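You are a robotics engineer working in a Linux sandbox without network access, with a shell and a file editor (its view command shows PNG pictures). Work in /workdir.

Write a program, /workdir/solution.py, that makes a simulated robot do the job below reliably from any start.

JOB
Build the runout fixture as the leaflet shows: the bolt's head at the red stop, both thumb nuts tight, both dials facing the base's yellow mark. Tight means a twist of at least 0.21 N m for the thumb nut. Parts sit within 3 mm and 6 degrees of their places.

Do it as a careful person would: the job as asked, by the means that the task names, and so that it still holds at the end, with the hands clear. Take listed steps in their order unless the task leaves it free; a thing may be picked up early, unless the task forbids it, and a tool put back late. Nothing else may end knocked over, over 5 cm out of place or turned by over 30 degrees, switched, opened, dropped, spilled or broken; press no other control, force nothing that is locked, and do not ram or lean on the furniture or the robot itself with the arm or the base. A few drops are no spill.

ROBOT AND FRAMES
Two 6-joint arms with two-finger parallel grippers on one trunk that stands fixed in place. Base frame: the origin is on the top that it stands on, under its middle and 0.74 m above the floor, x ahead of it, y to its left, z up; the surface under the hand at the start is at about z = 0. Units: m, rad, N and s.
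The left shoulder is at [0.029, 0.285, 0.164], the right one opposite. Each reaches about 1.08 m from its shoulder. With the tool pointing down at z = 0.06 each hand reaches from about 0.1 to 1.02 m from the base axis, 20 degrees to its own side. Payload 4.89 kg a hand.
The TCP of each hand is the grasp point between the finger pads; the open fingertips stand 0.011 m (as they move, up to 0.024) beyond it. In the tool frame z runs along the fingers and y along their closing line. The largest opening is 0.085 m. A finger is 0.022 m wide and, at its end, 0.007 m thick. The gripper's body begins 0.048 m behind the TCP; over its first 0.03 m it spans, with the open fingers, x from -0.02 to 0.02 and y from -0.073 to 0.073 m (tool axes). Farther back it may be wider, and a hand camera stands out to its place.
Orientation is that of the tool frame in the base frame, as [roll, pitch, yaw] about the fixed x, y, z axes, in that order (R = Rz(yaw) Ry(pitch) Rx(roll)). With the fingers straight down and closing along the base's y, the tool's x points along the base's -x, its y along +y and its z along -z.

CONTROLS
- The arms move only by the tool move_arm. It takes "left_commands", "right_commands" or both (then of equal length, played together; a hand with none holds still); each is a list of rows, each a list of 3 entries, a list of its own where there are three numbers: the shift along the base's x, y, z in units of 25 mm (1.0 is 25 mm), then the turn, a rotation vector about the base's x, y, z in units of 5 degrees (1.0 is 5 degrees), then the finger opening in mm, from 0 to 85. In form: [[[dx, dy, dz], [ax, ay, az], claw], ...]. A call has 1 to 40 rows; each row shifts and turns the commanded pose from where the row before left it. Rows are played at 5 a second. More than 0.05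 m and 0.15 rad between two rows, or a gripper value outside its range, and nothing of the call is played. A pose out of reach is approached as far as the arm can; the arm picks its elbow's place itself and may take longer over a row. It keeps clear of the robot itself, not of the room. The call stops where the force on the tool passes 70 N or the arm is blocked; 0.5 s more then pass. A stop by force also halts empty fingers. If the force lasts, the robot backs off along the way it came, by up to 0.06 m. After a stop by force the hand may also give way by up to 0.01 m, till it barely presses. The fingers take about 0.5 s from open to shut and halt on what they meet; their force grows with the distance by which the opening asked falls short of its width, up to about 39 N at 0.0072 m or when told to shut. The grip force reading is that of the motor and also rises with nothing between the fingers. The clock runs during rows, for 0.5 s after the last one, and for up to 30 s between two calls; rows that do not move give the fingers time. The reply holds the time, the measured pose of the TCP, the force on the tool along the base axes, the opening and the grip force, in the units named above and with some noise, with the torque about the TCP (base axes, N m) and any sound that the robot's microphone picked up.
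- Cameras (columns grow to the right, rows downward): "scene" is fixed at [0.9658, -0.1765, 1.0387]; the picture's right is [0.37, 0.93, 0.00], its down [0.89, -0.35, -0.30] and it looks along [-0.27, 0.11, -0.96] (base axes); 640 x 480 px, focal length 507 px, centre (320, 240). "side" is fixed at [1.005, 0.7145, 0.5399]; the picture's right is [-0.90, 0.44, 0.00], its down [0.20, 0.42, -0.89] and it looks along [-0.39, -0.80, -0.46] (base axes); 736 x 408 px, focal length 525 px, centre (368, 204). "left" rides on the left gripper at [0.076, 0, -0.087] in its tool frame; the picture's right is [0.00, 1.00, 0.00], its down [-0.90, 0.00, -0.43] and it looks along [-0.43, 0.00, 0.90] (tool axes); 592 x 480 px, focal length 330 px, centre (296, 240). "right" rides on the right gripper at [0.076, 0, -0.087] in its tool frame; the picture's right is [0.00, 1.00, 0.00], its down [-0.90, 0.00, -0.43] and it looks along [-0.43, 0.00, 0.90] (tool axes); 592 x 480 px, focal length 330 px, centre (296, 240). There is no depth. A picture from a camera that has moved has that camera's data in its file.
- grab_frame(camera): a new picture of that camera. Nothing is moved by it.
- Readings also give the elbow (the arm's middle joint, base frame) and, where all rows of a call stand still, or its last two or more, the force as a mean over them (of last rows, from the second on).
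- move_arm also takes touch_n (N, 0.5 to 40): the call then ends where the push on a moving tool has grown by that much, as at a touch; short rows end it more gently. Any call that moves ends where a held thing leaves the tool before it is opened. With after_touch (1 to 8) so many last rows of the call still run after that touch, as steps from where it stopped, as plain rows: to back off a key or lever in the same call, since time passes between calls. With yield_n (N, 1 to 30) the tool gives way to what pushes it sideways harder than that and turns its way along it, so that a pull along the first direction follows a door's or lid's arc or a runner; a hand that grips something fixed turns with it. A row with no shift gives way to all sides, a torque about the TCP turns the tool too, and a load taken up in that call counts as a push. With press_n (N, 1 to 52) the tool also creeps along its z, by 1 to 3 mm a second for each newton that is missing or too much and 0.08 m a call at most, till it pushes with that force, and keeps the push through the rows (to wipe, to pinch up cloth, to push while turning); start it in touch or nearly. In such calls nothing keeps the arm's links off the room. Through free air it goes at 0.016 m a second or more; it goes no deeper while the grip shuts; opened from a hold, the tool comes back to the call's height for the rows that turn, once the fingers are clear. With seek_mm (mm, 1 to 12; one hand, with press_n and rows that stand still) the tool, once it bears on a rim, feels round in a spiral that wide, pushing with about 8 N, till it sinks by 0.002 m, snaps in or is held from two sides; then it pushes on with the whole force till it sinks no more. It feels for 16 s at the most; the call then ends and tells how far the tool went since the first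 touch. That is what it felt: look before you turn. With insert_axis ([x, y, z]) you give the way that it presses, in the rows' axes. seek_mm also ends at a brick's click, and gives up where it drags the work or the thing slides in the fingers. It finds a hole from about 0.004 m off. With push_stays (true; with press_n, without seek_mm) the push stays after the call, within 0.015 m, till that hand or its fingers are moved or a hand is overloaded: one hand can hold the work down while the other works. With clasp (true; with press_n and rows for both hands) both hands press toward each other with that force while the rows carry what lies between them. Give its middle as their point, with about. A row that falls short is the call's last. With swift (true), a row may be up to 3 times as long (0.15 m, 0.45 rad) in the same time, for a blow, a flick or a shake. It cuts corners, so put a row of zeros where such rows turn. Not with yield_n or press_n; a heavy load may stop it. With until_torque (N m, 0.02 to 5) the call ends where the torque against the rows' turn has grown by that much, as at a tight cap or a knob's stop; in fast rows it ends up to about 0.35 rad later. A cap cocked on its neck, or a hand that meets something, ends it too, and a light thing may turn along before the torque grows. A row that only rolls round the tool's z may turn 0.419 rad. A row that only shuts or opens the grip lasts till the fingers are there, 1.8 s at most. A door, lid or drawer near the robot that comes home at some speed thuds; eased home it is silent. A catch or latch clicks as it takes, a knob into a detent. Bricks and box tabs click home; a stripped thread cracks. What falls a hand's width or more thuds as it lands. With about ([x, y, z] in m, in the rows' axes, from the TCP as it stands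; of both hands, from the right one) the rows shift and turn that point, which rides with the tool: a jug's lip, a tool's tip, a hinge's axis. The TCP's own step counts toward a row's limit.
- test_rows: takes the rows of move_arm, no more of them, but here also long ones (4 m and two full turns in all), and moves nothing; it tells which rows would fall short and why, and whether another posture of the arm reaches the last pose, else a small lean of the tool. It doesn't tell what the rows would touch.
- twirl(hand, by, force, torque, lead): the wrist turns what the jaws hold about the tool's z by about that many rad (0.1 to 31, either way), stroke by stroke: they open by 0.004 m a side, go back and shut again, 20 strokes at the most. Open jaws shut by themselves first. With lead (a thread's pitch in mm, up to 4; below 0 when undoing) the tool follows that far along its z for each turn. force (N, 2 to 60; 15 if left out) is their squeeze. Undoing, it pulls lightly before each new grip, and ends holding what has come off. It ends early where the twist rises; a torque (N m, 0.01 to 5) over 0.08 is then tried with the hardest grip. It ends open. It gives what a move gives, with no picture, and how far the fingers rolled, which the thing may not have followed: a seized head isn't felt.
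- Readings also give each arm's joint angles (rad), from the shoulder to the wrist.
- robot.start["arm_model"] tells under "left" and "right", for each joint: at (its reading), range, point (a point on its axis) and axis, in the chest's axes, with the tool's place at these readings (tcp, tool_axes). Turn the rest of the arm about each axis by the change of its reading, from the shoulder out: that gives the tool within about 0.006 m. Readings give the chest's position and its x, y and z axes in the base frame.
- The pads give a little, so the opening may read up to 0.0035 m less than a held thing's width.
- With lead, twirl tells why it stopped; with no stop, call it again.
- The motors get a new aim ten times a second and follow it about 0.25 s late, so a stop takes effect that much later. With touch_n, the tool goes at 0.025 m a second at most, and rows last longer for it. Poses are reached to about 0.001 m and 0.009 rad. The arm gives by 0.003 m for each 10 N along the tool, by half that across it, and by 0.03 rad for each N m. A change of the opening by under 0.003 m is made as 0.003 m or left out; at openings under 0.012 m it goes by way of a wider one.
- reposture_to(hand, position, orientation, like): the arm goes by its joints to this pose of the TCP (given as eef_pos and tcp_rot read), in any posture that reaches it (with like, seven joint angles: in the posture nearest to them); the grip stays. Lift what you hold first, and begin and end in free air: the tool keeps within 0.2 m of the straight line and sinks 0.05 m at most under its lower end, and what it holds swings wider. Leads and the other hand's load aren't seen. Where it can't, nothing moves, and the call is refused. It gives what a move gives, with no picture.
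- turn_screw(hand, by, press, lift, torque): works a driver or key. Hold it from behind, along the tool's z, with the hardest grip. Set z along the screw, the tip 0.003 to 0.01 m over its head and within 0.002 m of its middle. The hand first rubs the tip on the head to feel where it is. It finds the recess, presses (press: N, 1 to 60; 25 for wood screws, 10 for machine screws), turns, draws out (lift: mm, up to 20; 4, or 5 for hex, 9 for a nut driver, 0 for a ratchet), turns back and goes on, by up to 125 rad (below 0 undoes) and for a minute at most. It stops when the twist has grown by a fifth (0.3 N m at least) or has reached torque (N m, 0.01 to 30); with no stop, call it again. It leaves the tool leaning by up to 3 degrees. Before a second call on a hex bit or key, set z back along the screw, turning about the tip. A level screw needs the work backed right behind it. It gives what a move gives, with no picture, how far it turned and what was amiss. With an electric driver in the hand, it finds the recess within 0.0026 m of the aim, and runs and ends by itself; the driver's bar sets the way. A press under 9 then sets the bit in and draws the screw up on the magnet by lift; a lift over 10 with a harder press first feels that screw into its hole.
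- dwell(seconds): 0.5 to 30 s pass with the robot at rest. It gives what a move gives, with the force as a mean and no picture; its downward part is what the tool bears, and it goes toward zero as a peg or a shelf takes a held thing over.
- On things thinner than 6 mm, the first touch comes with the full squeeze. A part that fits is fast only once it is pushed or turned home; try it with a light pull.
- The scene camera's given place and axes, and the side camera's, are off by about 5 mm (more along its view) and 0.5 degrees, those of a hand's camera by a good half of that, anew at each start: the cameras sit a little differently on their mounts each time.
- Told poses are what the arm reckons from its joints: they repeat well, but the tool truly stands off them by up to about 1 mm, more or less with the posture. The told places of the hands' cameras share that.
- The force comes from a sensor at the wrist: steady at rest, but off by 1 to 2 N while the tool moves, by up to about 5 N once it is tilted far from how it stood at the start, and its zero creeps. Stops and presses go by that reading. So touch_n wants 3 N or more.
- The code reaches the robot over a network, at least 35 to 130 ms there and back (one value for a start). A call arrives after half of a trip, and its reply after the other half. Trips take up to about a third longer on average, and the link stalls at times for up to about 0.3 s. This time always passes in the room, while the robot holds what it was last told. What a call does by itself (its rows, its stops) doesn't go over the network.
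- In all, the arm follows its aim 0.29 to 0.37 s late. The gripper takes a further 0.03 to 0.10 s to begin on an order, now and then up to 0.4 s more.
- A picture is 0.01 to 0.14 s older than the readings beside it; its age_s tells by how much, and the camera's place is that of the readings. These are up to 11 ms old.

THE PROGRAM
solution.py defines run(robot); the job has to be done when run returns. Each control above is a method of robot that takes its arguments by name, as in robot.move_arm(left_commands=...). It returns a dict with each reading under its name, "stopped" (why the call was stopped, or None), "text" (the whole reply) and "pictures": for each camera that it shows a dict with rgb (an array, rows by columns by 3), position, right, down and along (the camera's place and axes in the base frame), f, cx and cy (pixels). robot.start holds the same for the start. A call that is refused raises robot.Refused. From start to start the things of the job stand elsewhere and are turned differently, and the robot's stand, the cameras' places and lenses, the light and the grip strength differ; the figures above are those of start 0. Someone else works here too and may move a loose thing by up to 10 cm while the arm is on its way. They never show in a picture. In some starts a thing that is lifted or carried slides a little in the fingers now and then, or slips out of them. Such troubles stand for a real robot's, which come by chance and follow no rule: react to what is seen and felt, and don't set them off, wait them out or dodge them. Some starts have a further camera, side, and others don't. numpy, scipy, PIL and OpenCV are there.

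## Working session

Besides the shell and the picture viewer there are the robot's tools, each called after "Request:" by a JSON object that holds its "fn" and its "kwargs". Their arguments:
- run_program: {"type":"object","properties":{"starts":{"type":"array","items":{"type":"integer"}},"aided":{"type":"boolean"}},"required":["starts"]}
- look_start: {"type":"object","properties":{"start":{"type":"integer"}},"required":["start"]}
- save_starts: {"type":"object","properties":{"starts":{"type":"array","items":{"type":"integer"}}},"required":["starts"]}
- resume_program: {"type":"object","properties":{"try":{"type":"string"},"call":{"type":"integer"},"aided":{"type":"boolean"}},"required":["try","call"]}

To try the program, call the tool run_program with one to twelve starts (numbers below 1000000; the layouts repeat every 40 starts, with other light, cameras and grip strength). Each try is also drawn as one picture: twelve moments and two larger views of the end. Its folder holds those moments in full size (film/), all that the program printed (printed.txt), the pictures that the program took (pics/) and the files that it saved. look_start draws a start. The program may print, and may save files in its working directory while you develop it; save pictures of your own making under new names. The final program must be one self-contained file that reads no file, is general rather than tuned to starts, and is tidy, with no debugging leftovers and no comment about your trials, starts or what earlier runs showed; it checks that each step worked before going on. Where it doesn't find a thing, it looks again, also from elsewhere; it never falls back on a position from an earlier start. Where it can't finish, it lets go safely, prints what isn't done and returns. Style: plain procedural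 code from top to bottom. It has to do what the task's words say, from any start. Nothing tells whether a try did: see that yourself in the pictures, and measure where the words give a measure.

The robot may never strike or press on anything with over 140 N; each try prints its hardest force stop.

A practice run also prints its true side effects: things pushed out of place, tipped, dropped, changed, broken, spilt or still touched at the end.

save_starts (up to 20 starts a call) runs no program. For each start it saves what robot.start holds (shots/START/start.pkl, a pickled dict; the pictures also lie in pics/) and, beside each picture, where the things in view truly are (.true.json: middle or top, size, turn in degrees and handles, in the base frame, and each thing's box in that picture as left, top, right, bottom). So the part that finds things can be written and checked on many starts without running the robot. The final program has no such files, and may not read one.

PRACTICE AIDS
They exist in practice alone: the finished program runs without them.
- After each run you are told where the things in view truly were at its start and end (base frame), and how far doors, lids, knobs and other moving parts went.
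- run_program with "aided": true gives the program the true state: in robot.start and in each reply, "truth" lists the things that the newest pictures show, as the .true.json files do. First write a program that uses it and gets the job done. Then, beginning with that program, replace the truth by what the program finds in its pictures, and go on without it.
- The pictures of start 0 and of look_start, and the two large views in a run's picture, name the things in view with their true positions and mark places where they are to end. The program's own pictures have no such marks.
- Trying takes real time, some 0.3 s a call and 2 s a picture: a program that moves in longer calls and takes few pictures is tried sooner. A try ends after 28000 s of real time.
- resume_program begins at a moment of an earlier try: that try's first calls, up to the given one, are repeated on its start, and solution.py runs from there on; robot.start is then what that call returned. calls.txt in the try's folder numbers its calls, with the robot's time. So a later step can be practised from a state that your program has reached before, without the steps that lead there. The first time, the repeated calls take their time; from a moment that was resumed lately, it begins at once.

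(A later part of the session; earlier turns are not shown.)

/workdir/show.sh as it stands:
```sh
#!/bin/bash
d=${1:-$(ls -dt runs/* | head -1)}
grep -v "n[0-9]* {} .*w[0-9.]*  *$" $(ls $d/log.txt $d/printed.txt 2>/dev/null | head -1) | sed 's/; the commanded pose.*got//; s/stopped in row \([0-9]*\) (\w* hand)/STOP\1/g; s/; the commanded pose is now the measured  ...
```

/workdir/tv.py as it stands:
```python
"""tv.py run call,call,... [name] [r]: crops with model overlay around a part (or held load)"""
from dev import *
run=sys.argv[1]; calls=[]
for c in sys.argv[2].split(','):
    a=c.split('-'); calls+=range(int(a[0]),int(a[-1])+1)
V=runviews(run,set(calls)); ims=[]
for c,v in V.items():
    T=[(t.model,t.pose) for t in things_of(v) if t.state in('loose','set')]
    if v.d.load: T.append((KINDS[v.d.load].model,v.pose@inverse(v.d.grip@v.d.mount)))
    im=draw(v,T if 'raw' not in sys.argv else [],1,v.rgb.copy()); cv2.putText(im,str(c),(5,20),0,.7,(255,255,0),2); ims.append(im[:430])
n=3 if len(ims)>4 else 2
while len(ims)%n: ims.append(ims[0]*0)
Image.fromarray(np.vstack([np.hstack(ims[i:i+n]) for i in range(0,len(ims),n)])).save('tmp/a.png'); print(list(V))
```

```bash
cd /workdir; ./show.sh runs/020_start2 230 | sed -n '95,125p;140,160p;225,260p'
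```

```text
 #192 t372 r n3 {'touch_n': 4} at[-20.7 61.6 78.4] err[-0.7 -0.5 2.1] F[ 0.2 -0.7 1.1] T[8. 6. 1.] g26.0 w0.0 STOP3: touch 
 #193 t374 r n7 {'press_n': 20, 'yield_n': 1.5} at[-20.5 61.6 75.9] err[ 0.2 0. -2.5] F[-3.2 -2.4 21.4] T[-4. 11. -3.] g22.4 w0.0 
 #193 t374 pushed dowel at[-20.5 61.6 75.9] d[-0.5 -0.4 -0.4] r[-0.3 0.1 0. ] s20.00
 #194 t377 r n7 {'press_n': 28, 'yield_n': 1.5} at[-20.8 61.2 75.8] err[-0.3 -0.4 8.9] F[ 0.7 -1.7 27.4] T[-2. 2. -3.] g22.3 w0.0 
 #194 t377 pushed dowel at[-20.8 61.2 75.8] d[-0.8 -0.8 -0.5] r[-0.2 -0.1 0. ] s28.00
 #196 t378 glance dowel at[-19.1 62.9 34.4] d[ 0.9 0.9 -0.1] r[-4.3 -0.1 -1.9] s0.46
CHECKPOINT call 196 done 3 t378 cpu86 missing []
 #202 t389 located dowel at[ 234. -276.1 5.9] d[ 0.1 -0.2 -0.1] r[-0. 0. -0.9] s0.56
plan dowel right False 6.9 38.0 52.0 12 28 28 [-2. 0. 26.]
 #204 t394 glance dowel at[ 234.4 -275.8 4.3] d[ 0.3 0.3 -1.6] r[-3.2 1.5 0.5] s0.51
 #205 t396 r n4 {'touch_n': 6} at[ 246.8 -277.4 27. ] err[-1.1 -1.2 -0.7] F[ 0.3 -0.1 0.2] T[ 6. -1. 1.] g0.0 w27.9 
 #209 t403 r n27 {} at[ 206.3 -295.3 58.1] err[33.3 14.2 10.3] F[0.1 1.1 1.2] T[-19. -4. 7.] g25.1 w0.0 STOP12: the held thing left the tool STOP12: the held thing left the tool
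Trying again: the dowel slipped out of the fingers.
 (at #209 t403)
 #222 t426 found dowel at[ 205.2 -263.9 16. ] d[0. 0. 0.] r[-0. -0. -0.] s0.46 up[-1. 0. 0.]
CHECKPOINT call 222 done 3 t426 cpu92 missing []
 #228 t437 located dowel at[ 205.2 -263.7 15.9] d[ 0. 0.2 -0.1] r[-0. 0. 1.] s0.46
plan dowel right False 6.9 38.0 52.0 12 28 28 [-2. 0. 26.]
 #230 t442 glance dowel at[ 205.1 -264.2 14.8] d[-0.1 -0.4 -1.1] r[-1.8 -1.5 0. ] s0.48
 #231 t445 r n4 {'touch_n': 6} at[ 219. -259.5 37.5] err[ 0.9 -0.6 -0.2] F[ 0. -0.8 0.2] T[16. -2. -4.] g0.1 w27.9 
 #236 t454 slide dowel at[-1.6 0. 25.8] d[0. 0. 0.] r[0. 0. 0.] s0.48
 #237 t456 r n3 {'touch_n': 4} at[ 173.3 -339.9 41.6] err[ 0.3 -0.5 3.2] F[1.1 1.9 1.5] T[-27. 12. 8.] g31.3 w11.9 STOP3: touch 
 #237 t456 lowered dowel at[ 173.3 -339.9 41.6] d[ 0.3 -0.5 0.2] r[ 0.2 -0.1 -0.1] s0.00
 #240 t459 glance dowel at[ 172.7 -319.6 27.5] d[-0.7 -1.1 0.3] r[ 0.2 0.3 -2. ] s0.55
CHECKPOINT call 240 done 3 t459 cpu98 missing []
 #246 t468 located dowel at[ 172.9 -318.4 27. ] d[-0.5 0.1 -0.2] r[-0.2 0. 7.5] s0.52
plan dowel right True 0.4 0.0 0.0 12 28 28 [ 0. 0. 21.]
 #248 t471 glance dowel at[ 172.5 -318.9 27.8] d[-0.4 -0.5 0.8] r[ 0. 0.1 -5. ] s0.53
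 #249 t473 r n6 {'touch_n': 6} at[ 172.9 -318. 48.2] err[0.1 0.4 0.2] F[ 0.3 0.1 -0.2] T[-2. 9. -2.] g0.1 w27.5 
 #254 t481 slide dowel at[ 0.3 0. 21.3] d[0. 0. 0.] r[0. 0. 0.] s0.42
 #255 t483 r n6 {'touch_n': 4} at[20.4 62.2 64. ] err[ 0.2 -0. 10.7] F[ 2.1 2.3 -3.1] T[-4. -2. 1.] g31.7 w11.9 STOP5: touch 
CHECKPOINT call 267 done 4 t505 cpu99 missing []
 #273 t513 located riser at[ 59.1 -262.5 16. ] d[ 0.1 -0.1 -0. ] r[-0. 0. 0.1] s0.63
plan riser right True 0.6 0.0 0.0 30 46 46 [ 0. -0. 20.]
 #275 t516 glance riser at[ 59.5 -262.1 15.4] d[ 0.3 0.4 -0.6] r[-0.4 -0.1 -0.1] s0.60
 #276 t519 r n5 {'touch_n': 6} at[ 59.7 -262.2 36.6] err[0.6 0.3 0.6] F[ 1. 0.1 -0.3] T[-3. 12. 1.] g0.0 w46.2 
 #281 t526 slide riser at[ 0.4 -0. 20.6] d[0. 0. 0.] r[0. 0. 0.] s0.60
 #282 t529 r n9 {'touch_n': 4} at[ 0.5 -61.3 76.5] err[ 0.2 0.7 22.9] F[ 0.4 0.2 -1. ] T[-2. 7. -2.] g31.1 w29.9 STOP6: touch 
 #282 t529 lowered riser at[ 0.5 -61.3 76.5] d[ 0.2 0.7 19.9] r[0.2 0.2 0.3] s0.00
 #283 t532 r n8 {'press_n': 9, 'yield_n': 1.5} at[ 0.6 -61.2 56.6] err[ 0.1 0.1 -19.9] F[ 0. -0.8 1.9] T[-5. -1. -1.] g31.6 w29.9 
 #283 t532 pressed riser at[ 0.6 -61.2 56.6] d[0.3 0.8 0. ] r[0.1 0. 0.2] s0.00
 #287 t536 glance riser at[ 1.1 -61.2 34.5] d[ 1. -0. -1.5] r[ 0.6 -0.4 0.3] s0.60
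CHECKPOINT call 287 done 5 t536 cpu102 missing []
 #293 t546 located riser at[ 118.8 -370.4 18.3] d[ 1.1 -3. 4. ] r[ 4. -6.4 -3.8] s0.09
Trying again: the riser is not where it was.
 (at #293 t546)
 #306 t566 found riser at[ 137.6 -417.3 6. ] d[0. 0. 0.] r[0. 0. 0.] s0.59 up[-0. 0. 1.]
CHECKPOINT call 306 done 5 t566 cpu106 missing []
 #312 t579 located riser at[ 137.1 -417.2 6. ] d[-0.5 0.1 -0. ] r[-0. -0. -0.2] s0.56
plan riser right True 0.8 0.0 0.0 30 46 46 [ 0. -0. 20.]
 #314 t583 glance riser at[ 138.3 -418.2 4.1] d[ 1.1 -0.9 -1.9] r[-1.2 -1.6 0.5] s0.60
 #315 t585 r n4 {'touch_n': 6} at[ 136.6 -417.2 25.1] err[-0.5 -0. -0.9] F[ 0.1 0.2 -0.1] T[-7. 4. -1.] g0.1 w46.2 
 #439 t795 l n14 {'touch_n': 6} at[100.6 197. 86.3] err[ 0.3 0. -0. ] F[-0.6 -0.7 0.5] T[12. -6. 2.] g0.0 w36.4 
 #444 t804 slide column at[ 0.2 0. 21.5] d[0. 0. 0.] r[0. 0. 0.] s0.49
 #445 t807 l n6 {'touch_n': 4} at[ 0.1 -130.5 94.6] err[ 0.1 -0.3 3.1] F[-0.2 -0.2 1.5] T[-5. -5. 2.] g31.3 w20.1 STOP6: touch 
 #445 t807 lowered column at[ 0.1 -130.5 94.6] d[ 0.1 -0.3 0.1] r[ 0.1 -0.1 -0.1] s0.00
 #450 t815 l n3 {'touch_n': 4} at[ 0.1 -130.2 152.4] err[ 0.1 -0.2 0.2] F[-0.4 -0.6 0.3] T[ 9. -6. 1.] g24.0 w0.0 
 #451 t818 l n7 {'press_n': 20, 'yield_n': 1.5} at[ 0.3 -130.1 152.3] err[ 0.3 -0.1 0. ] F[-2.5 -0.8 21. ] T[13. 3. 2.] g21.9 w0.0 
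 #451 t818 pushed column at[ 0.3 -130.1 152.3] d[ 0.3 -0.1 0.1] r[-0.3 -0.2 0. ] s20.00
 #453 t819 glance column at[ 0.1 -133. 70.3] d[ 0.1 -3. -2.8] r[-1.7 0.5 -0.6] s0.59
CHECKPOINT call 453 done 11 t819 cpu124 missing []
 #459 t828 located column at[170. 197. 65.] d[-0.4 -0.3 0. ] r[ 0. -0. -3.7] s0.51
plan column left True 0.3 0.0 0.0 20 36 36 [ 0. 0. 21.]
 #461 t831 glance column at[169.7 194.2 60.1] d[-0.4 -2.8 -4.9] r[ 0.2 0.3 -1.3] s0.51
 #462 t835 l n14 {'touch_n': 6} at[170.1 196.9 86.7] err[ 0.1 -0.1 0.4] F[-0.2 -0.8 0.6] T[11. -1. 1.] g0.0 w36.0 
 #466 t842 l n10 {} at[ 2.1 129.5 119.7] err[ 2.1 -0.4 4.9] F[5.4 0.6 8. ] T[ 15. -87. -4.] g31.3 w27.9 
Trying again: the column has turned in the fingers.
 (at #466 t842)
 #467 t844 l n7 {} at[ -0.5 129.9 184.6] err[-2.6 0.4 -5.1] F[-0.3 0.2 -1.4] T[-4. -3. -1.] g32.0 w9.2 
Trying again: the column has turned in the fingers.
 (at #467 t844)
 #470 t849 l n14 {'touch_n': 4} at[173.9 118.4 128.1] err[ 0.9 -0.8 56.3] F[-2.9 -1.4 3. ] T[ 2. 16. 8.] g31.7 w10.5 STOP2: touch 
 #478 t861 located bridge at[104.8 0.4 24. ] d[0. 0.9 0. ] r[ 0. -0. 0.] s0.70
 #478 t861 located column at[171.2 116.8 75.6] d[ -2.3 -1.7 -30.7] r[23.5 -8.3 19. ] s0.20
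Trying again: the column is not where it was.
 (at #478 t861)
 #491 t888 found column at[188.5 95.4 20. ] d[0. 0. 0.] r[0. 0. 0.] s0.51 up[ 1. 0. -0.]
CHECKPOINT call 491 done 11 t888 cpu134 missing []
 #497 t900 located column at[188.5 96. 20. ] d[-0.1 0.5 -0. ] r[-0. -0. -0.3] s0.47
plan column left False 6.6 30.0 60.0 20 36 36 [10. 0. 27.]
 #499 t906 glance column at[188.9 95.6 19.1] d[ 0.5 -0.4 -0.9] r[ 0.5 -2.7 0.2] s0.45
 #500 t909 l n6 {'touch_n': 6} at[195.5 75.2 38. ] err[ 0. 0.2 -0.2] F[ 1. -0.2 1. ] T[-5. 9. 7.] g0.0 w36.0 
 #505 t917 slide column at[ 8.4 0. 29.3] d[-1.8 0. 2.9] r[0. 0. 0.] s0.61
 #507 t920 slide column at[ 8.4 0. 29.3] d[0. 0. 0.] r[0. 0. 0.] s0.61
 #508 t922 l n3 {'touch_n': 4} at[ 94.3 -257.5 87.3] err[-0.2 -0.4 3.4] F[-1.4 0.7 2.2] T[16. -8. 20.] g31.5 w20.1 STOP3: touch 
 #508 t922 lowered column at[ 94.3 -257.5 87.3] d[-0.2 -0.4 0.4] r[ 0.2 -0.1 -0. ] s0.00
 #511 t926 glance column at[ 94.4 -284. 64.7] d[ 0.1 -5.4 -0.6] r[-1.1 -0.3 -0. ] s0.48
CHECKPOINT call 511 done 11 t926 cpu139 missing []
```

```bash
cd /workdir; ./show.sh runs/020_start2 200 | sed -n '295,465p'
```

```text
plan washer left True 1.5 0.0 0.0 26 40 42 [-0. 0. 18.]
 #583 t1056 glance washer at[170.3 264.2 21.8] d[ 0.1 -1.2 1.8] r[2.5 0.4 1. ] s0.59
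 #584 t1059 l n7 {'touch_n': 4} at[170.1 265.3 34. ] err[-0.1 -0.1 -0.2] F[0.1 0.4 0.3] T[-7. 3. 3.] g0.0 w40.5 
 #589 t1066 slide washer at[-0. 0. 14.3] d[0. 0. 0.] r[0. 0. 0.] s0.65
 #590 t1069 l n6 {'touch_n': 4} at[ -0.4 130.3 136.3] err[-0.4 0.3 5. ] F[ 0.3 -0.4 1. ] T[5. 4. 2.] g32.1 w27.2 STOP6: touch 
 #590 t1069 lowered washer at[ -0.4 130.3 136.3] d[-0.4 0.3 2. ] r[-0.1 -0.1 -0. ] s0.00
 #591 t1071 l n8 {'press_n': 9, 'yield_n': 1.5} at[ -0.5 130.3 136.3] err[-0.1 0. 0. ] F[ 0. -0.4 8.1] T[-1. 2. 0.] g31.6 w27.2 
 #591 t1071 pressed washer at[ -0.5 130.3 136.3] d[-0.5 0.3 2. ] r[-0.2 -0.3 -0. ] s0.00
 #595 t1076 glance washer at[ 0.1 129.3 115.5] d[ 0.1 -0.7 1.5] r[9. 1.9 0.4] s0.60
CHECKPOINT call 595 done 15 t1076 cpu150 missing []
 #601 t1085 located nut at[ 54. 240.7 18. ] d[-0.3 0.2 0. ] r[ 0. -0. -2.7] s0.54
plan nut left True 0.6 0.0 0.0 28 44 44 [ 0. 0. 18.]
 #603 t1089 glance nut at[ 55.3 239.9 19.9] d[ 1.4 -0.8 1.9] r[-1.7 2.4 0.8] s0.54
 #604 t1091 l n5 {'touch_n': 6} at[ 53.8 241.2 36.6] err[-0.2 0.5 0.3] F[ 0. -0.2 0.1] T[1. 0. 2.] g0.0 w44.5 
 #609 t1099 slide nut at[ 0.4 0. 18.3] d[0. 0. 0.] r[0. 0. 0.] s0.53
 #610 t1101 l n5 {'touch_n': 4} at[ -0.2 -129.1 151.2] err[-0.1 0.4 4.4] F[ 0.5 -0.3 0.9] T[ 6. 15. 1.] g31.8 w27.5 STOP5: touch 
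 #610 t1101 lowered nut at[ -0.2 -129.1 151.2] d[-0.1 0.4 1.4] r[-0.1 0.1 0.2] s0.00
 #611 t1111 twirled 4.992 None w41.5 nut at[ -0.7 -130.3 149.9] d[0. 0. 0.] r[0. 0. 0.] s0.00
 #614 t1114 glance nut at[ 2. -130.2 134.6] d[2.2 0.1 3. ] r[0.5 0.5 1.7] s0.49
CHECKPOINT call 614 done 16 t1114 cpu153 missing []
 #620 t1126 located nut at[189.9 358.8 18. ] d[ 0.6 0.9 -0. ] r[ 0. -0. 15.5] s0.52
plan nut left True 5.2 0.0 0.0 28 44 44 [ 0. 0. 18.]
 #622 t1130 glance nut at[190.5 359.2 20. ] d[0.6 0.4 2. ] r[-4.2 -0.7 -0.9] s0.49
 #623 t1132 l n5 {'touch_n': 6} at[190. 359. 36.2] err[ 0. 0.2 -0.1] F[-0.5 0.1 1.1] T[-4. -5. 2.] g0.1 w44.9 
 #628 t1140 slide nut at[-0.2 0. 18.3] d[0. 0. 0.] r[0. 0. 0.] s0.58
 #629 t1142 l n5 {'touch_n': 4} at[ 0.6 130.1 151.1] err[ 0.5 -0.1 4.3] F[0. 0. 1.1] T[1. 0. 1.] g31.5 w29.6 STOP5: touch 
 #629 t1142 lowered nut at[ 0.6 130.1 151.1] d[ 0.5 -0.1 1.3] r[-0.1 -0.1 0.1] s0.00
 #630 t1170 twirled 4.992 None w44.5 nut at[ 0.8 130. 149.6] d[0. 0. 0.] r[0. 0. 0.] s0.00
 #633 t1173 glance nut at[ -0.5 131.3 134.4] d[-1.6 1.6 3.1] r[ 1.3 -0.1 -1.9] s0.47
CHECKPOINT call 633 done 17 t1173 cpu157 missing []
 #639 t1181 located dial at[-15.1 224.6 81. ] d[ 0.1 -0.5 -0.3] r[ 0.1 -0.1 0.3] s0.52
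plan dial left True -0.5 0.0 0.0 19 35 35 [ 0. 1. 16.]
 #641 t1185 glance dial at[-14.8 224.4 80.6] d[ 0.3 -0.2 -0.4] r[-0.3 0.6 -0.4] s0.53
 #642 t1188 l n11 {'touch_n': 6} at[-14.4 223.5 98.1] err[0.7 0. 0.8] F[ 0.5 -0.5 1.4] T[4. 9. 1.] g0.0 w35.4 
 #647 t1198 slide dial at[-2.6 1.2 28.7] d[-3.2 0. 11.6] r[ 0. 3.9 -0. ] s0.28
 #649 t1200 slide dial at[-3.5 1.2 31.7] d[-0.9 0. 3.1] r[-0. -6.1 0. ] s0.27
 #651 t1204 slide dial at[-3.5 1.2 32.6] d[0.1 0. 0.9] r[0. 4. 0.] s0.27
 #653 t1207 slide dial at[-2.9 1.2 29.2] d[ 0.6 0. -3.4] r[-0. -0.3 0. ] s0.26
 #655 t1210 slide dial at[-3.9 1.2 32.8] d[-0.9 0. 3.5] r[-0. -2.9 -0. ] s0.28
Trying again: the dial does not go into its place.
 (at #655 t1210)
 #658 t1217 l n12 {'touch_n': 4} at[115.2 -4.9 105.4] err[-0.1 -0.2 0.8] F[ 0. -0.3 -0.8] T[1. 1. 2.] g31.5 w18.7 
 #666 t1227 located dial at[114.6 0.3 76.7] d[0.5 0.5 3.9] r[147.7 -0.1 -0.6] s0.08
Trying again: the dial is not where it was.
 (at #666 t1227)
 #679 t1253 found dial at[ 232.8 -133.8 20.6] d[0. 0. 0.] r[0. 0. 0.] s0.40 up[-1. -0. -0.]
CHECKPOINT call 679 done 17 t1253 cpu172 missing []
 #685 t1266 located dial at[ 230.9 -133.3 16.1] d[-1.9 0.5 -4.5] r[ 0.2 14.3 0.3] s0.55
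plan dial left True 2.8 31.0 47.0 54 70 70 [ 6. -0. 10.]
 #687 t1272 glance dial at[ 230.9 -133.1 16.5] d[0. 0.2 0.5] r[-0. 0.1 -0.2] s0.48
 #688 t1275 l n7 {'touch_n': 6} at[ 231. -132.8 27.7] err[ 0.2 -0.2 -0.3] F[ 0.5 -1.3 0.2] T[14. 7. 7.] g0.1 w70.0 
 #693 t1285 slide dial at[5.8 0. 9.4] d[-0.1 0. -0.7] r[1.3 0.3 1.3] s0.50
 #695 t1287 slide dial at[5.8 0. 9.4] d[0. 0. 0.] r[0. 0. 0.] s0.49
 #696 t1292 l n13 {'touch_n': 4} at[ -4.8 226.5 84.5] err[-0.4 -0.6 4. ] F[1.2 1.5 1.5] T[-18. 5. 18.] g31.3 w52.0 STOP13: touch 
 #696 t1292 lowered dial at[ -4.8 226.5 84.5] d[-0.4 -0.6 1. ] r[-0.1 -0.2 -0.3] s0.00
 #700 t1297 glance dial at[-15. 224.8 82.2] d[0.4 0.3 0.1] r[1.1 0.4 0.4] s0.51
CHECKPOINT call 700 done 17 t1297 cpu178 missing []
 #706 t1308 located dial at[-14.8 314.9 81. ] d[ 0.4 0.9 -1.1] r[ 1.3 1.2 -2.8] s0.60
 #706 t1308 located dial at[-15.1 225.4 81. ] d[ 0.3 0.9 -1. ] r[0.1 0.2 0.8] s0.58
plan dial left True -0.3 0.0 0.0 19 35 35 [-0. -1. 16.]
 #708 t1313 glance dial at[-15.2 225.4 81.4] d[-0. 0.1 0.4] r[-0.1 0.4 -0.2] s0.54
 #709 t1317 l n11 {'touch_n': 6} at[-15.3 224.8 97.1] err[ 1. -0.3 -0.2] F[0.3 0.7 0.2] T[-10. 6. 2.] g0.2 w35.4 
 #715 t1332 slide dial at[-3.7 -1.2 23.5] d[-3.1 0. 7.4] r[-0. -0.5 0. ] s0.24
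 #717 t1335 slide dial at[-3.7 -1.2 23.5] d[0. 0. 0.] r[0. 0. 0.] s0.26
 #718 t1338 l n13 {'touch_n': 4} at[ 2.1 -27.3 195.4] err[ 0.9 2.2 31.9] F[-0.2 0.3 1.8] T[-5. 5. 2.] g31.2 w18.7 STOP7: touch 
 #718 t1338 lowered dial at[ 2.1 -27.3 195.4] d[ 0.9 2.2 28.9] r[0.1 0. 0.3] s0.00
 #719 t1340 l n8 {'press_n': 9, 'yield_n': 1.5} at[ 2.1 -27.4 195.4] err[ 0. -0.1 0. ] F[-0.3 0.6 8.2] T[ 3. 14. 1.] g31.7 w18.7 
 #719 t1340 pressed dial at[ 2.1 -27.4 195.4] d[ 0.9 2.1 28.9] r[ 0.1 -0.1 0.3] s0.00
 #720 t1348 l n2 {'press_n': 9, 'seek_mm': 5} at[ 0.3 -30.7 159.1] err[ -1.9 -3.3 -32.9] F[-0.5 0.2 0.8] T[-4. -4. 2.] g32.2 w18.7 STOP2: sank went: [-0.002, -0.0029, -0.036] STOP2: sank
 #720 t1348 sought dial at[ 0.3 -30.7 159.1] d[-0.9 -1.2 -7.4] r[-1.8 -1.2 0.2] s0.00
 #729 t1360 located dial at[ 0.7 -32.6 142.7] d[1.2 2.3 7. ] r[1. 1.1 0.1] s0.56
CHECKPOINT call 729 done 18 t1360 cpu187 missing []
 #735 t1374 located dial at[-14.7 314.8 81. ] d[ 0.1 -0.1 0. ] r[-0. -0. -0.1] s0.59
plan dial left True -0.5 0.0 0.0 19 35 35 [-0. -1. 16.]
 #737 t1378 glance dial at[-15.3 315.1 82.3] d[-0.6 0.3 1.3] r[0.8 0.5 0.3] s0.56
 #738 t1381 l n11 {'touch_n': 6} at[-14.8 316.5 98. ] err[-0.1 0.5 0.7] F[ 0.5 -0.2 1.1] T[2. 7. 3.] g0.1 w35.4 
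 #743 t1391 slide dial at[ 4.6 -1.2 11.3] d[ 4.8 0. -5.5] r[ 0. 4.9 -0. ] s0.22
 #745 t1393 slide dial at[ 4.6 -1.2 11.2] d[-0. 0. -0.1] r[ 0. 7.2 -0. ] s0.22
 #747 t1396 slide dial at[ 9.4 -1.2 12.1] d[4.9 0. 0.8] r[ -0. -12. -0.] s0.22
 #749 t1399 slide dial at[ 9.4 -1.2 12.1] d[0. 0. 0.] r[0. 0. 0.] s0.23
 #750 t1401 l n13 {'touch_n': 4} at[ 1.5 23.4 200.3] err[ 0.3 -0.2 48.2] F[-0.9 0.2 1. ] T[-2. -6. 2.] g32.4 w18.7 STOP3: touch 
 #750 t1401 lowered dial at[ 1.5 23.4 200.3] d[ 0.3 -0.2 45.2] r[-0. 0.3 -0.3] s0.00
 #752 t1404 l n14 {'touch_n': 4} at[ 4.9 23.8 200.5] err[ 0.2 0.2 48.4] F[ 0.1 -0.3 1.3] T[4. 9. 1.] g32.1 w18.7 STOP4: touch 
 #752 t1404 lowered dial at[ 4.9 23.8 200.5] d[ 0.2 0.2 45.4] r[-0.1 -0.1 0.2] s0.00
 #754 t1407 l n14 {'touch_n': 4} at[ 2.4 26.8 200.1] err[-0.5 0.2 48. ] F[ 0.2 -0.1 1.1] T[1. 8. 2.] g31.7 w18.7 STOP4: touch 
 #754 t1407 lowered dial at[ 2.4 26.8 200.1] d[-0.5 0.2 45. ] r[-0.1 -0.2 0.2] s0.00
 #756 t1410 l n14 {'touch_n': 4} at[ -0.9 26.1 200.1] err[-0.3 -0.5 48. ] F[-0.5 -0.4 1.3] T[ 7. -2. 0.] g32.1 w18.7 STOP4: touch 
 #756 t1410 lowered dial at[ -0.9 26.1 200.1] d[-0.3 -0.5 45. ] r[-0.1 -0.1 -0.2] s0.00
 #758 t1413 l n14 {'touch_n': 4} at[ -1.9 24.3 200.2] err[ 0.4 0.7 48.1] F[-0.3 0.1 1.1] T[0. 2. 0.] g31.6 w18.7 STOP4: touch 
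 #758 t1413 lowered dial at[ -1.9 24.3 200.2] d[ 0.4 0.7 45.1] r[-0. 0.4 0.3] s0.00
 #760 t1416 l n14 {'touch_n': 4} at[ -0.7 20. 200.2] err[-0.1 -0.6 48.1] F[-0.8 -0.2 0.7] T[ 2. -3. 2.] g31.3 w18.7 STOP4: touch 
 #760 t1416 lowered dial at[ -0.7 20. 200.2] d[-0.1 -0.6 45.1] r[ 0.4 -0.2 -0.2] s0.00
 #762 t1419 l n14 {'touch_n': 4} at[ 2.8 20.5 200. ] err[-0.1 -0. 47.9] F[-0.5 -0.2 1.9] T[5. 0. 1.] g31.7 w18.7 STOP4: touch 
 #762 t1419 lowered dial at[ 2.8 20.5 200. ] d[-0.1 -0. 44.9] r[-0.1 0. -0.2] s0.00
 #764 t1422 l n14 {'touch_n': 4} at[ 8.2 23.7 200.1] err[-0. 0.1 48. ] F[-0.2 -0.5 0.9] T[8. 4. 1.] g32.0 w18.7 STOP4: touch 
 #764 t1422 lowered dial at[ 8.2 23.7 200.1] d[-0. 0.1 45. ] r[-0.1 -0. 0.3] s0.00
 #766 t1425 l n14 {'touch_n': 4} at[ 7.3 28. 200.2] err[ 0.4 0.3 48.1] F[0.1 0.1 1.2] T[0. 9. 0.] g31.2 w18.7 STOP4: touch 
 #766 t1425 lowered dial at[ 7.3 28. 200.2] d[ 0.4 0.3 45.1] r[-0.1 0. -0.3] s0.00
 #768 t1428 l n14 {'touch_n': 4} at[ 2.9 30.6 198.7] err[-0.5 0.3 46.6] F[ 0.1 -0.1 -1. ] T[2. 2. 0.] g31.8 w18.7 STOP4: touch 
 #768 t1428 lowered dial at[ 2.9 30.6 198.7] d[-0.5 0.3 43.6] r[-0.1 -0. 0.2] s0.00
 #770 t1431 l n13 {'touch_n': 4} at[ -0.2 30.2 198.5] err[ 0.8 -0.1 46.4] F[ 0.4 -0.1 -0.9] T[5. 2. 0.] g31.7 w18.7 STOP4: touch 
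 #770 t1431 lowered dial at[ -0.2 30.2 198.5] d[ 0.8 -0.1 43.4] r[-0. -0. 0.2] s0.00
 #772 t1434 l n13 {'touch_n': 4} at[ -5.2 27.7 199.8] err[-0.7 -0. 47.7] F[-0.3 0. 0.3] T[2. 0. 0.] g32.3 w18.7 STOP3: touch 
 #772 t1434 lowered dial at[ -5.2 27.7 199.8] d[-0.7 -0. 44.7] r[-0. -0. -0.3] s0.00
 #774 t1437 l n14 {'touch_n': 4} at[ -5.9 23.5 200. ] err[-0.1 -0.1 47.9] F[0.6 0.1 1.6] T[-1. 12. 1.] g32.0 w18.7 STOP4: touch 
 #774 t1437 lowered dial at[ -5.9 23.5 200. ] d[-0.1 -0.1 44.9] r[-0. -0. -0.3] s0.00
 #776 t1440 l n14 {'touch_n': 4} at[ -4.3 19.3 200.1] err[ 0.2 -0.2 48. ] F[ 0.1 -0.8 0.9] T[12. 9. 1.] g31.7 w18.7 STOP4: touch 
 #776 t1440 lowered dial at[ -4.3 19.3 200.1] d[ 0.2 -0.2 45. ] r[-0. 0.1 0.2] s0.00
 #778 t1443 l n14 {'touch_n': 4} at[ -1. 16.8 199.8] err[-0. -0.1 47.7] F[-0.2 -0.2 0.8] T[3. 4. 1.] g32.0 w18.7 STOP4: touch 
 #778 t1443 lowered dial at[ -1. 16.8 199.8] d[-0. -0.1 44.7] r[-0. 0.1 0.2] s0.00
 #780 t1446 l n14 {'touch_n': 4} at[ 3.3 17.2 199.8] err[-0.1 0.3 47.7] F[0.1 0.4 1.3] T[-5. 8. 3.] g31.9 w18.7 STOP4: touch 
 #780 t1446 lowered dial at[ 3.3 17.2 199.8] d[-0.1 0.3 44.7] r[ 0.3 -0. -0.1] s0.00
 #782 t1449 l n14 {'touch_n': 4} at[ 6.9 19. 200. ] err[ 0. -0.5 47.9] F[-0.5 -0.1 0.2] T[ 0. -3. 0.] g32.2 w18.7 STOP4: touch 
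 #782 t1449 lowered dial at[ 6.9 19. 200. ] d[ 0. -0.5 44.9] r[-0.2 0.1 -0.2] s0.00
 #784 t1452 slide dial at[ 6.8 -1.2 13.4] d[-2.6 0. 1.3] r[-0. -0.2 0. ] s0.23
Trying again: the dial does not go into its place.
 (at #784 t1452)
 #787 t1459 l n12 {'touch_n': 4} at[116. -6.7 97.8] err[ 0.7 0.1 12.4] F[-0.3 -0.6 1.7] T[11. 3. 1.] g31.3 w18.7 STOP11: touch 
 #795 t1470 located dial at[114.4 -1.3 86.9] d[-0.3 -1.4 2.5] r[-153.3 -1.2 0.7] s0.08
Trying again: the dial is not where it was.
 (at #795 t1470)
 #808 t1497 found dial at[ 193.2 -141.2 20.6] d[0. 0. 0.] r[0. 0. 0.] s0.54 up[-1. 0. 0.]
CHECKPOINT call 808 done 18 t1497 cpu199 missing []
 #814 t1513 located dial at[ 193.8 -141.1 20.6] d[ 0.5 0.1 -0. ] r[-0. -0. -0.2] s0.55
plan dial left True 3.5 38.0 54.0 54 70 70 [ 6. -0. 14.]
 #816 t1518 glance dial at[ 194.1 -141.3 20.4] d[ 0.3 -0.2 -0.2] r[-0.1 0.1 -0.4] s0.49
 #817 t1521 l n6 {'touch_n': 6} at[ 193.1 -137.8 35. ] err[ 0.5 -0.5 -0.6] F[-1.1 -0.6 1.1] T[16. -6. 12.] g0.0 w70.4 
 #822 t1530 slide dial at[ 6.1 -0. 13.7] d[0. 0. 0.] r[0. 0. 0.] s0.51
 #823 t1534 l n13 {'touch_n': 4} at[ -6.4 303.1 85.1] err[0.5 0.3 3.7] F[1.8 1.1 2.5] T[-22. 7. 27.] g31.6 w52.0 STOP13: touch 
 #823 t1534 lowered dial at[ -6.4 303.1 85.1] d[0.5 0.3 0.7] r[ 0. 0.2 -0.1] s0.00
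 #827 t1540 glance dial at[-14.9 315.6 81.7] d[-0.4 0.3 -0. ] r[ 0.1 -0.3 0.1] s0.60
CHECKPOINT call 827 done 18 t1540 cpu205 missing []
 #833 t1550 located dial at[-14.8 315.4 81. ] d[-0.4 0.1 -0.8] r[ 0. -0.1 0. ] s0.58
plan dial left True 1.6 0.0 0.0 19 35 35 [-0. -1. 16.]
 #835 t1553 glance dial at[-14. 315.7 80.5] d[ 0.8 0.3 -0.5] r[ 0.6 -1.6 0.2] s0.53
 #836 t1556 l n11 {'touch_n': 6} at[-14.8 317. 98.1] err[0.7 0.5 0.8] F[0.4 0. 0.4] T[-2. 8. 2.] g0.0 w35.4 
 #841 t1567 slide dial at[-2.4 -1.2 23.7] d[-3.1 0. 6.7] r[ 0. 0.2 -0. ] s0.21
 #843 t1569 slide dial at[-2.4 -1.2 23.7] d[0. 0. 0.] r[0. 0. 0.] s0.22
 #844 t1572 l n13 {'touch_n': 4} at[ 1. 36. 195.9] err[-0.2 0.5 32.2] F[-0.3 -0.9 0.9] T[15. 8. 0.] g31.7 w18.7 STOP7: touch 
 #844 t1572 lowered dial at[ 1. 36. 195.9] d[-0.2 0.5 29.2] r[0.2 0. 0.1] s0.00
 #845 t1574 l n8 {'press_n': 9, 'yield_n': 1.5} at[ 1.1 35.9 195.9] err[ 0.1 -0.1 0. ] F[-1.1 -0.4 7.9] T[14. 14. 0.] g31.5 w18.7 
 #845 t1574 pressed dial at[ 1.1 35.9 195.9] d[-0.1 0.4 29.2] r[0.2 0. 0.1] s0.00
 #846 t1581 l n2 {'press_n': 9, 'seek_mm': 5} at[ 0.3 34.5 160.1] err[ -0.8 -1.4 -32.5] F[-0.2 -0.1 0.8] T[4. 4. 1.] g31.4 w18.7 STOP2: sank went: [-0.0007, -0.0013, -0.0359] STOP2: sank
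 #846 t1581 sought dial at[ 0.3 34.5 160.1] d[-0.9 -1. -6.6] r[-2. -1.7 0.2] s0.00
 #855 t1592 located dial at[ 1.2 33.2 142.8] d[1.4 2. 6.3] r[2.5 1.4 0.3] s0.55
CHECKPOINT call 855 done 19 t1592 cpu212 missing []
 #861 t1606 located bridge at[ 1. 0.4 105.5] d[ 1. 0.4 -0.5] r[-0. 0.4 -0. ] s0.58
 #868 t1622 located nut at[ -0.1 -130.1 132.4] d[-0.1 -0.1 0.9] r[ 4.3 0.6 -163.1] s0.52
 #875 t1636 located nut at[ 0.4 130.1 132.6] d[0.4 0.1 1.1] r[ 6. 1.5 -151.7] s0.53
 #881 t1643 located dial at[ 1.1 -32.5 143.1] d[1.1 0.5 0.1] r[-0.5 -0.1 0.3] s0.56
 #887 t1651 located dial at[ 1.2 33.3 142.8] d[ 1.2 0.3 -0.2] r[-0.8 -0.1 0.2] s0.55
TRUE dowel pin [-20.1 62.1 35.7] 0 67
TRUE dowel pin [19.9 62. 35.7] 0 5
TRUE dowel pin [ 19.5 -61. 35.7] 2 58
TRUE dowel pin [-20.5 -60.9 35.7] 2 -173
TRUE riser block [-0.1 62.1 36.7] 0 90
TRUE vee block [ -0.5 -60.9 56.7] 0 90
TRUE riser block [ -0.5 -60.9 36.7] 0 90
TRUE vee block [-0.1 63.1 56.7] 0 -90
TRUE end stop [ -0.6 -99.9 50.7] 0 92
TRUE long test bolt [-0.3 -6.9 67.7] 90 -180
TRUE gauge bridge [ 0.7 1.1 106.7] 0 90
TRUE square column [ 0.1 130.1 73.7] 0 89
TRUE thick washer [ 0.1 131.1 114.7] 0 96
TRUE square column [ -0.7 -129.9 73.7] 0 -1
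TRUE thick washer [ 0.3 -129.9 114.7] 0 102
TRUE dial gauge [ 0.6 -31.9 127.7] 0 90
The fixture is built.
END call 893 t1664 cpu223 setbacks 9 mem 654 cores 2
```

```bash
cd /workdir; for s in 8 14 6 7 12; do echo "== $s"; ./show.sh runs/020_start$s 170 | grep -A12 "plan dial.* 19 35" | grep "slide\|lowered\|sought\|pressed\|Trying"; done; python tv.py 020_start2 643-655 raw
```

```text
== 8
 #532 t1004 slide dial at[-3.4 -1.2 23.6] d[-3.3 0. 7. ] r[ 0. 0.9 -0. ] s0.20
 #534 t1006 slide dial at[-3.4 -1.2 23.6] d[0. 0. 0.] r[0. 0. 0.] s0.19
Trying again: the dial lies askew in the fingers.
Trying again: the dial is not where it was.
 #593 t1128 slide dial at[-3.9 1.2 25.1] d[-4.1 0. 8.4] r[0. 0.8 0. ] s0.26
 #595 t1130 slide dial at[-6. 1.2 29.7] d[-2. 0. 4.6] r[ 0. 0.2 -0. ] s0.25
 #597 t1133 slide dial at[-6. 1.2 29.7] d[0. 0. 0.] r[0. 0. 0.] s0.26
 #598 t1136 lowered dial at[ 1.3 -39.1 195.7] d[ 0.1 0.4 23.2] r[-0.3 0.1 0. ] s0.00
 #599 t1138 pressed dial at[ 1.6 -39.6 195.7] d[ 0.4 -0.1 23.2] r[ 0.1 0.3 -0. ] s0.00
 #600 t1148 sought dial at[ 0.6 -35.3 159.6] d[ -0.6 4.2 -12.9] r[ 1.5 -0.8 0. ] s0.00
 #623 t1193 slide dial at[-3.7 1.2 24.4] d[-4. 0. 7.8] r[0. 0.5 0. ] s0.25
 #625 t1195 slide dial at[-6.2 1.2 29.8] d[-2.5 0. 5.4] r[ 0. 3.9 -0. ] s0.23
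 #627 t1198 slide dial at[-8.2 1.2 34. ] d[-2. 0. 4.2] r[-0. -0.4 -0. ] s0.24
 #629 t1201 slide dial at[-8.2 1.2 34. ] d[0. 0. 0.] r[0. 0. 0.] s0.22
 #630 t1204 lowered dial at[ 1.4 22.9 195.1] d[ 0.2 0.4 18.8] r[-0.1 0.1 -0.1] s0.00
 #631 t1206 pressed dial at[ 1.6 22.7 195.1] d[ 0.4 0.2 18.8] r[ 0. 0.2 -0.1] s0.00
 #632 t1212 sought dial at[ -0.6 25.7 177.1] d[-1.8 3.2 0.8] r[ 0.2 -0.9 -0.1] s0.00
 #718 t1377 slide dial at[-5.5 1.2 27.9] d[-5.7 0. 11.1] r[ 0. 1.3 -0. ] s0.24
 #720 t1379 slide dial at[-5.5 1.2 27.9] d[0. 0. 0.] r[0. 0. 0.] s0.25
 #721 t1382 lowered dial at[ 1.2 26.8 195.8] d[-0. -0.1 25. ] r[ 0.3 -0.2 -0.2] s0.00
 #722 t1385 pressed dial at[ 1.4 26.7 195.8] d[ 0.2 -0.2 25. ] r[ 0.3 -0.2 -0.2] s0.00
 #723 t1393 sought dial at[ -0.1 31.3 159.6] d[ -1.3 4.4 -11.2] r[ 0.1 -1.8 -0.2] s0.00
== 14
 #568 t1055 slide dial at[-3.7 -1.2 25. ] d[-3.5 0. 7.9] r[ 0. 0.3 -0. ] s0.25
 #570 t1058 slide dial at[-3.7 -1.2 25. ] d[0. 0. 0.] r[0. 0. 0.] s0.26
 #571 t1061 lowered dial at[ 1.4 -29.8 195.2] d[ 0.2 -0.7 27.2] r[ 0.2 -0.3 -0.1] s0.00
 #572 t1063 pressed dial at[ 1.1 -30.2 170.7] d[-0.1 -1.1 2.7] r[ 0.2 -0.3 -0.1] s0.00
 #595 t1102 slide dial at[-4.3 -1.2 25.4] d[-4. 0. 8.3] r[ 0. 7.1 -0. ] s0.25
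 #597 t1105 slide dial at[-4.3 -1.2 25.4] d[0. 0. 0.] r[0. 0. 0.] s0.23
 #598 t1109 lowered dial at[ 1.6 40. 170.7] d[ 0.4 -0.4 3. ] r[ 0.2 0.1 -0.1] s0.00
 #599 t1112 pressed dial at[ 1.6 39.9 170.6] d[ 0.4 -0.5 2.9] r[ 0.2 0. -0.1] s0.00
== 6
 #526 t938 slide dial at[ 0.5 -1.2 16.3] d[0. 0. 0.] r[0. 0. 0.] s0.27
 #527 t942 lowered dial at[ 0.8 -34.2 159.7] d[-0.4 -0.7 0.4] r[ 0.3 -0.2 -0.1] s0.00
 #545 t972 slide dial at[ 0.6 1.2 16.3] d[0. 0. 0.] r[0. 0. 0.] s0.27
 #546 t976 lowered dial at[ 0.8 34.1 159.6] d[-0.4 0.5 0.3] r[ 0.1 0.1 -0. ] s0.00
== 7
 #592 t1083 slide dial at[-3.4 -1.2 23.3] d[-3.2 0. 6.7] r[-0. -0.4 0. ] s0.22
 #594 t1086 slide dial at[-3.4 -1.2 23.3] d[0. 0. 0.] r[0. 0. 0.] s0.23
 #595 t1089 lowered dial at[ 0.3 -30.6 176.8] d[-0.9 -0.9 10.5] r[-0.3 -0. -0. ] s0.00
 #596 t1092 pressed dial at[ 0.7 -31.7 159.5] d[-0.5 -2. -6.8] r[-0.4 -0.1 -0. ] s0.00
 #619 t1134 slide dial at[-5.3 1.2 26. ] d[-5.1 0. 9.4] r[ 0. 0.2 -0. ] s0.23
 #621 t1137 slide dial at[-6.1 1.2 27.8] d[-0.9 0. 1.9] r[-0. -0.4 -0. ] s0.25
 #623 t1140 slide dial at[-6.1 1.2 27.8] d[0. 0. 0.] r[0. 0. 0.] s0.25
 #624 t1142 lowered dial at[ 1.6 26. 195.7] d[ 0.4 -1. 24.9] r[ 0.2 0.1 -0.2] s0.00
 #625 t1145 pressed dial at[ 1.9 25.9 195.6] d[ 0.7 -1.1 24.8] r[ 0.3 0.1 -0.2] s0.00
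 #626 t1159 sought dial at[ -0.5 32.3 159.6] d[ -1.7 5.3 -11.2] r[-0.3 -1.7 -0.1] s0.00
== 12
 #505 t924 slide dial at[-3.6 1.2 24.1] d[-3.8 0. 7.4] r[0. 6.3 0. ] s0.29
 #507 t927 slide dial at[-3.5 1.2 24. ] d[ 0.2 0. -0.1] r[-0. -6.5 0. ] s0.28
 #509 t930 slide dial at[-3.5 1.2 24. ] d[0. 0. 0.] r[0. 0. 0.] s0.28
 #510 t932 lowered dial at[ 1.1 -36.1 195. ] d[-0.1 0.3 27.9] r[ 0.2 -0.1 -0. ] s0.00
 #511 t935 pressed dial at[ 0.5 -36.1 172.1] d[-0.7 0.3 5. ] r[ 0.3 -0.1 -0. ] s0.00
 #512 t937 pressed dial at[ 0.7 -34.9 159.9] d[-0.5 1.5 -7.2] r[ 0.2 -0.1 -0. ] s0.00
 #535 t976 slide dial at[-2.9 1.2 23.5] d[-3. 0. 6.6] r[ 0. 0.1 -0. ] s0.28
 #537 t979 slide dial at[-2.9 1.2 23.5] d[0. 0. 0.] r[0. 0. 0.] s0.29
 #538 t982 lowered dial at[ 1.4 30.6 177.4] d[ 0.2 0.5 10.9] r[-0.2 -0. 0.1] s0.00
 #539 t985 pressed dial at[ 1.7 31.2 160. ] d[ 0.5 1.1 -6.5] r[ 0.6 0.5 -0. ] s0.00
[644, 647, 649, 651, 653, 655]
```

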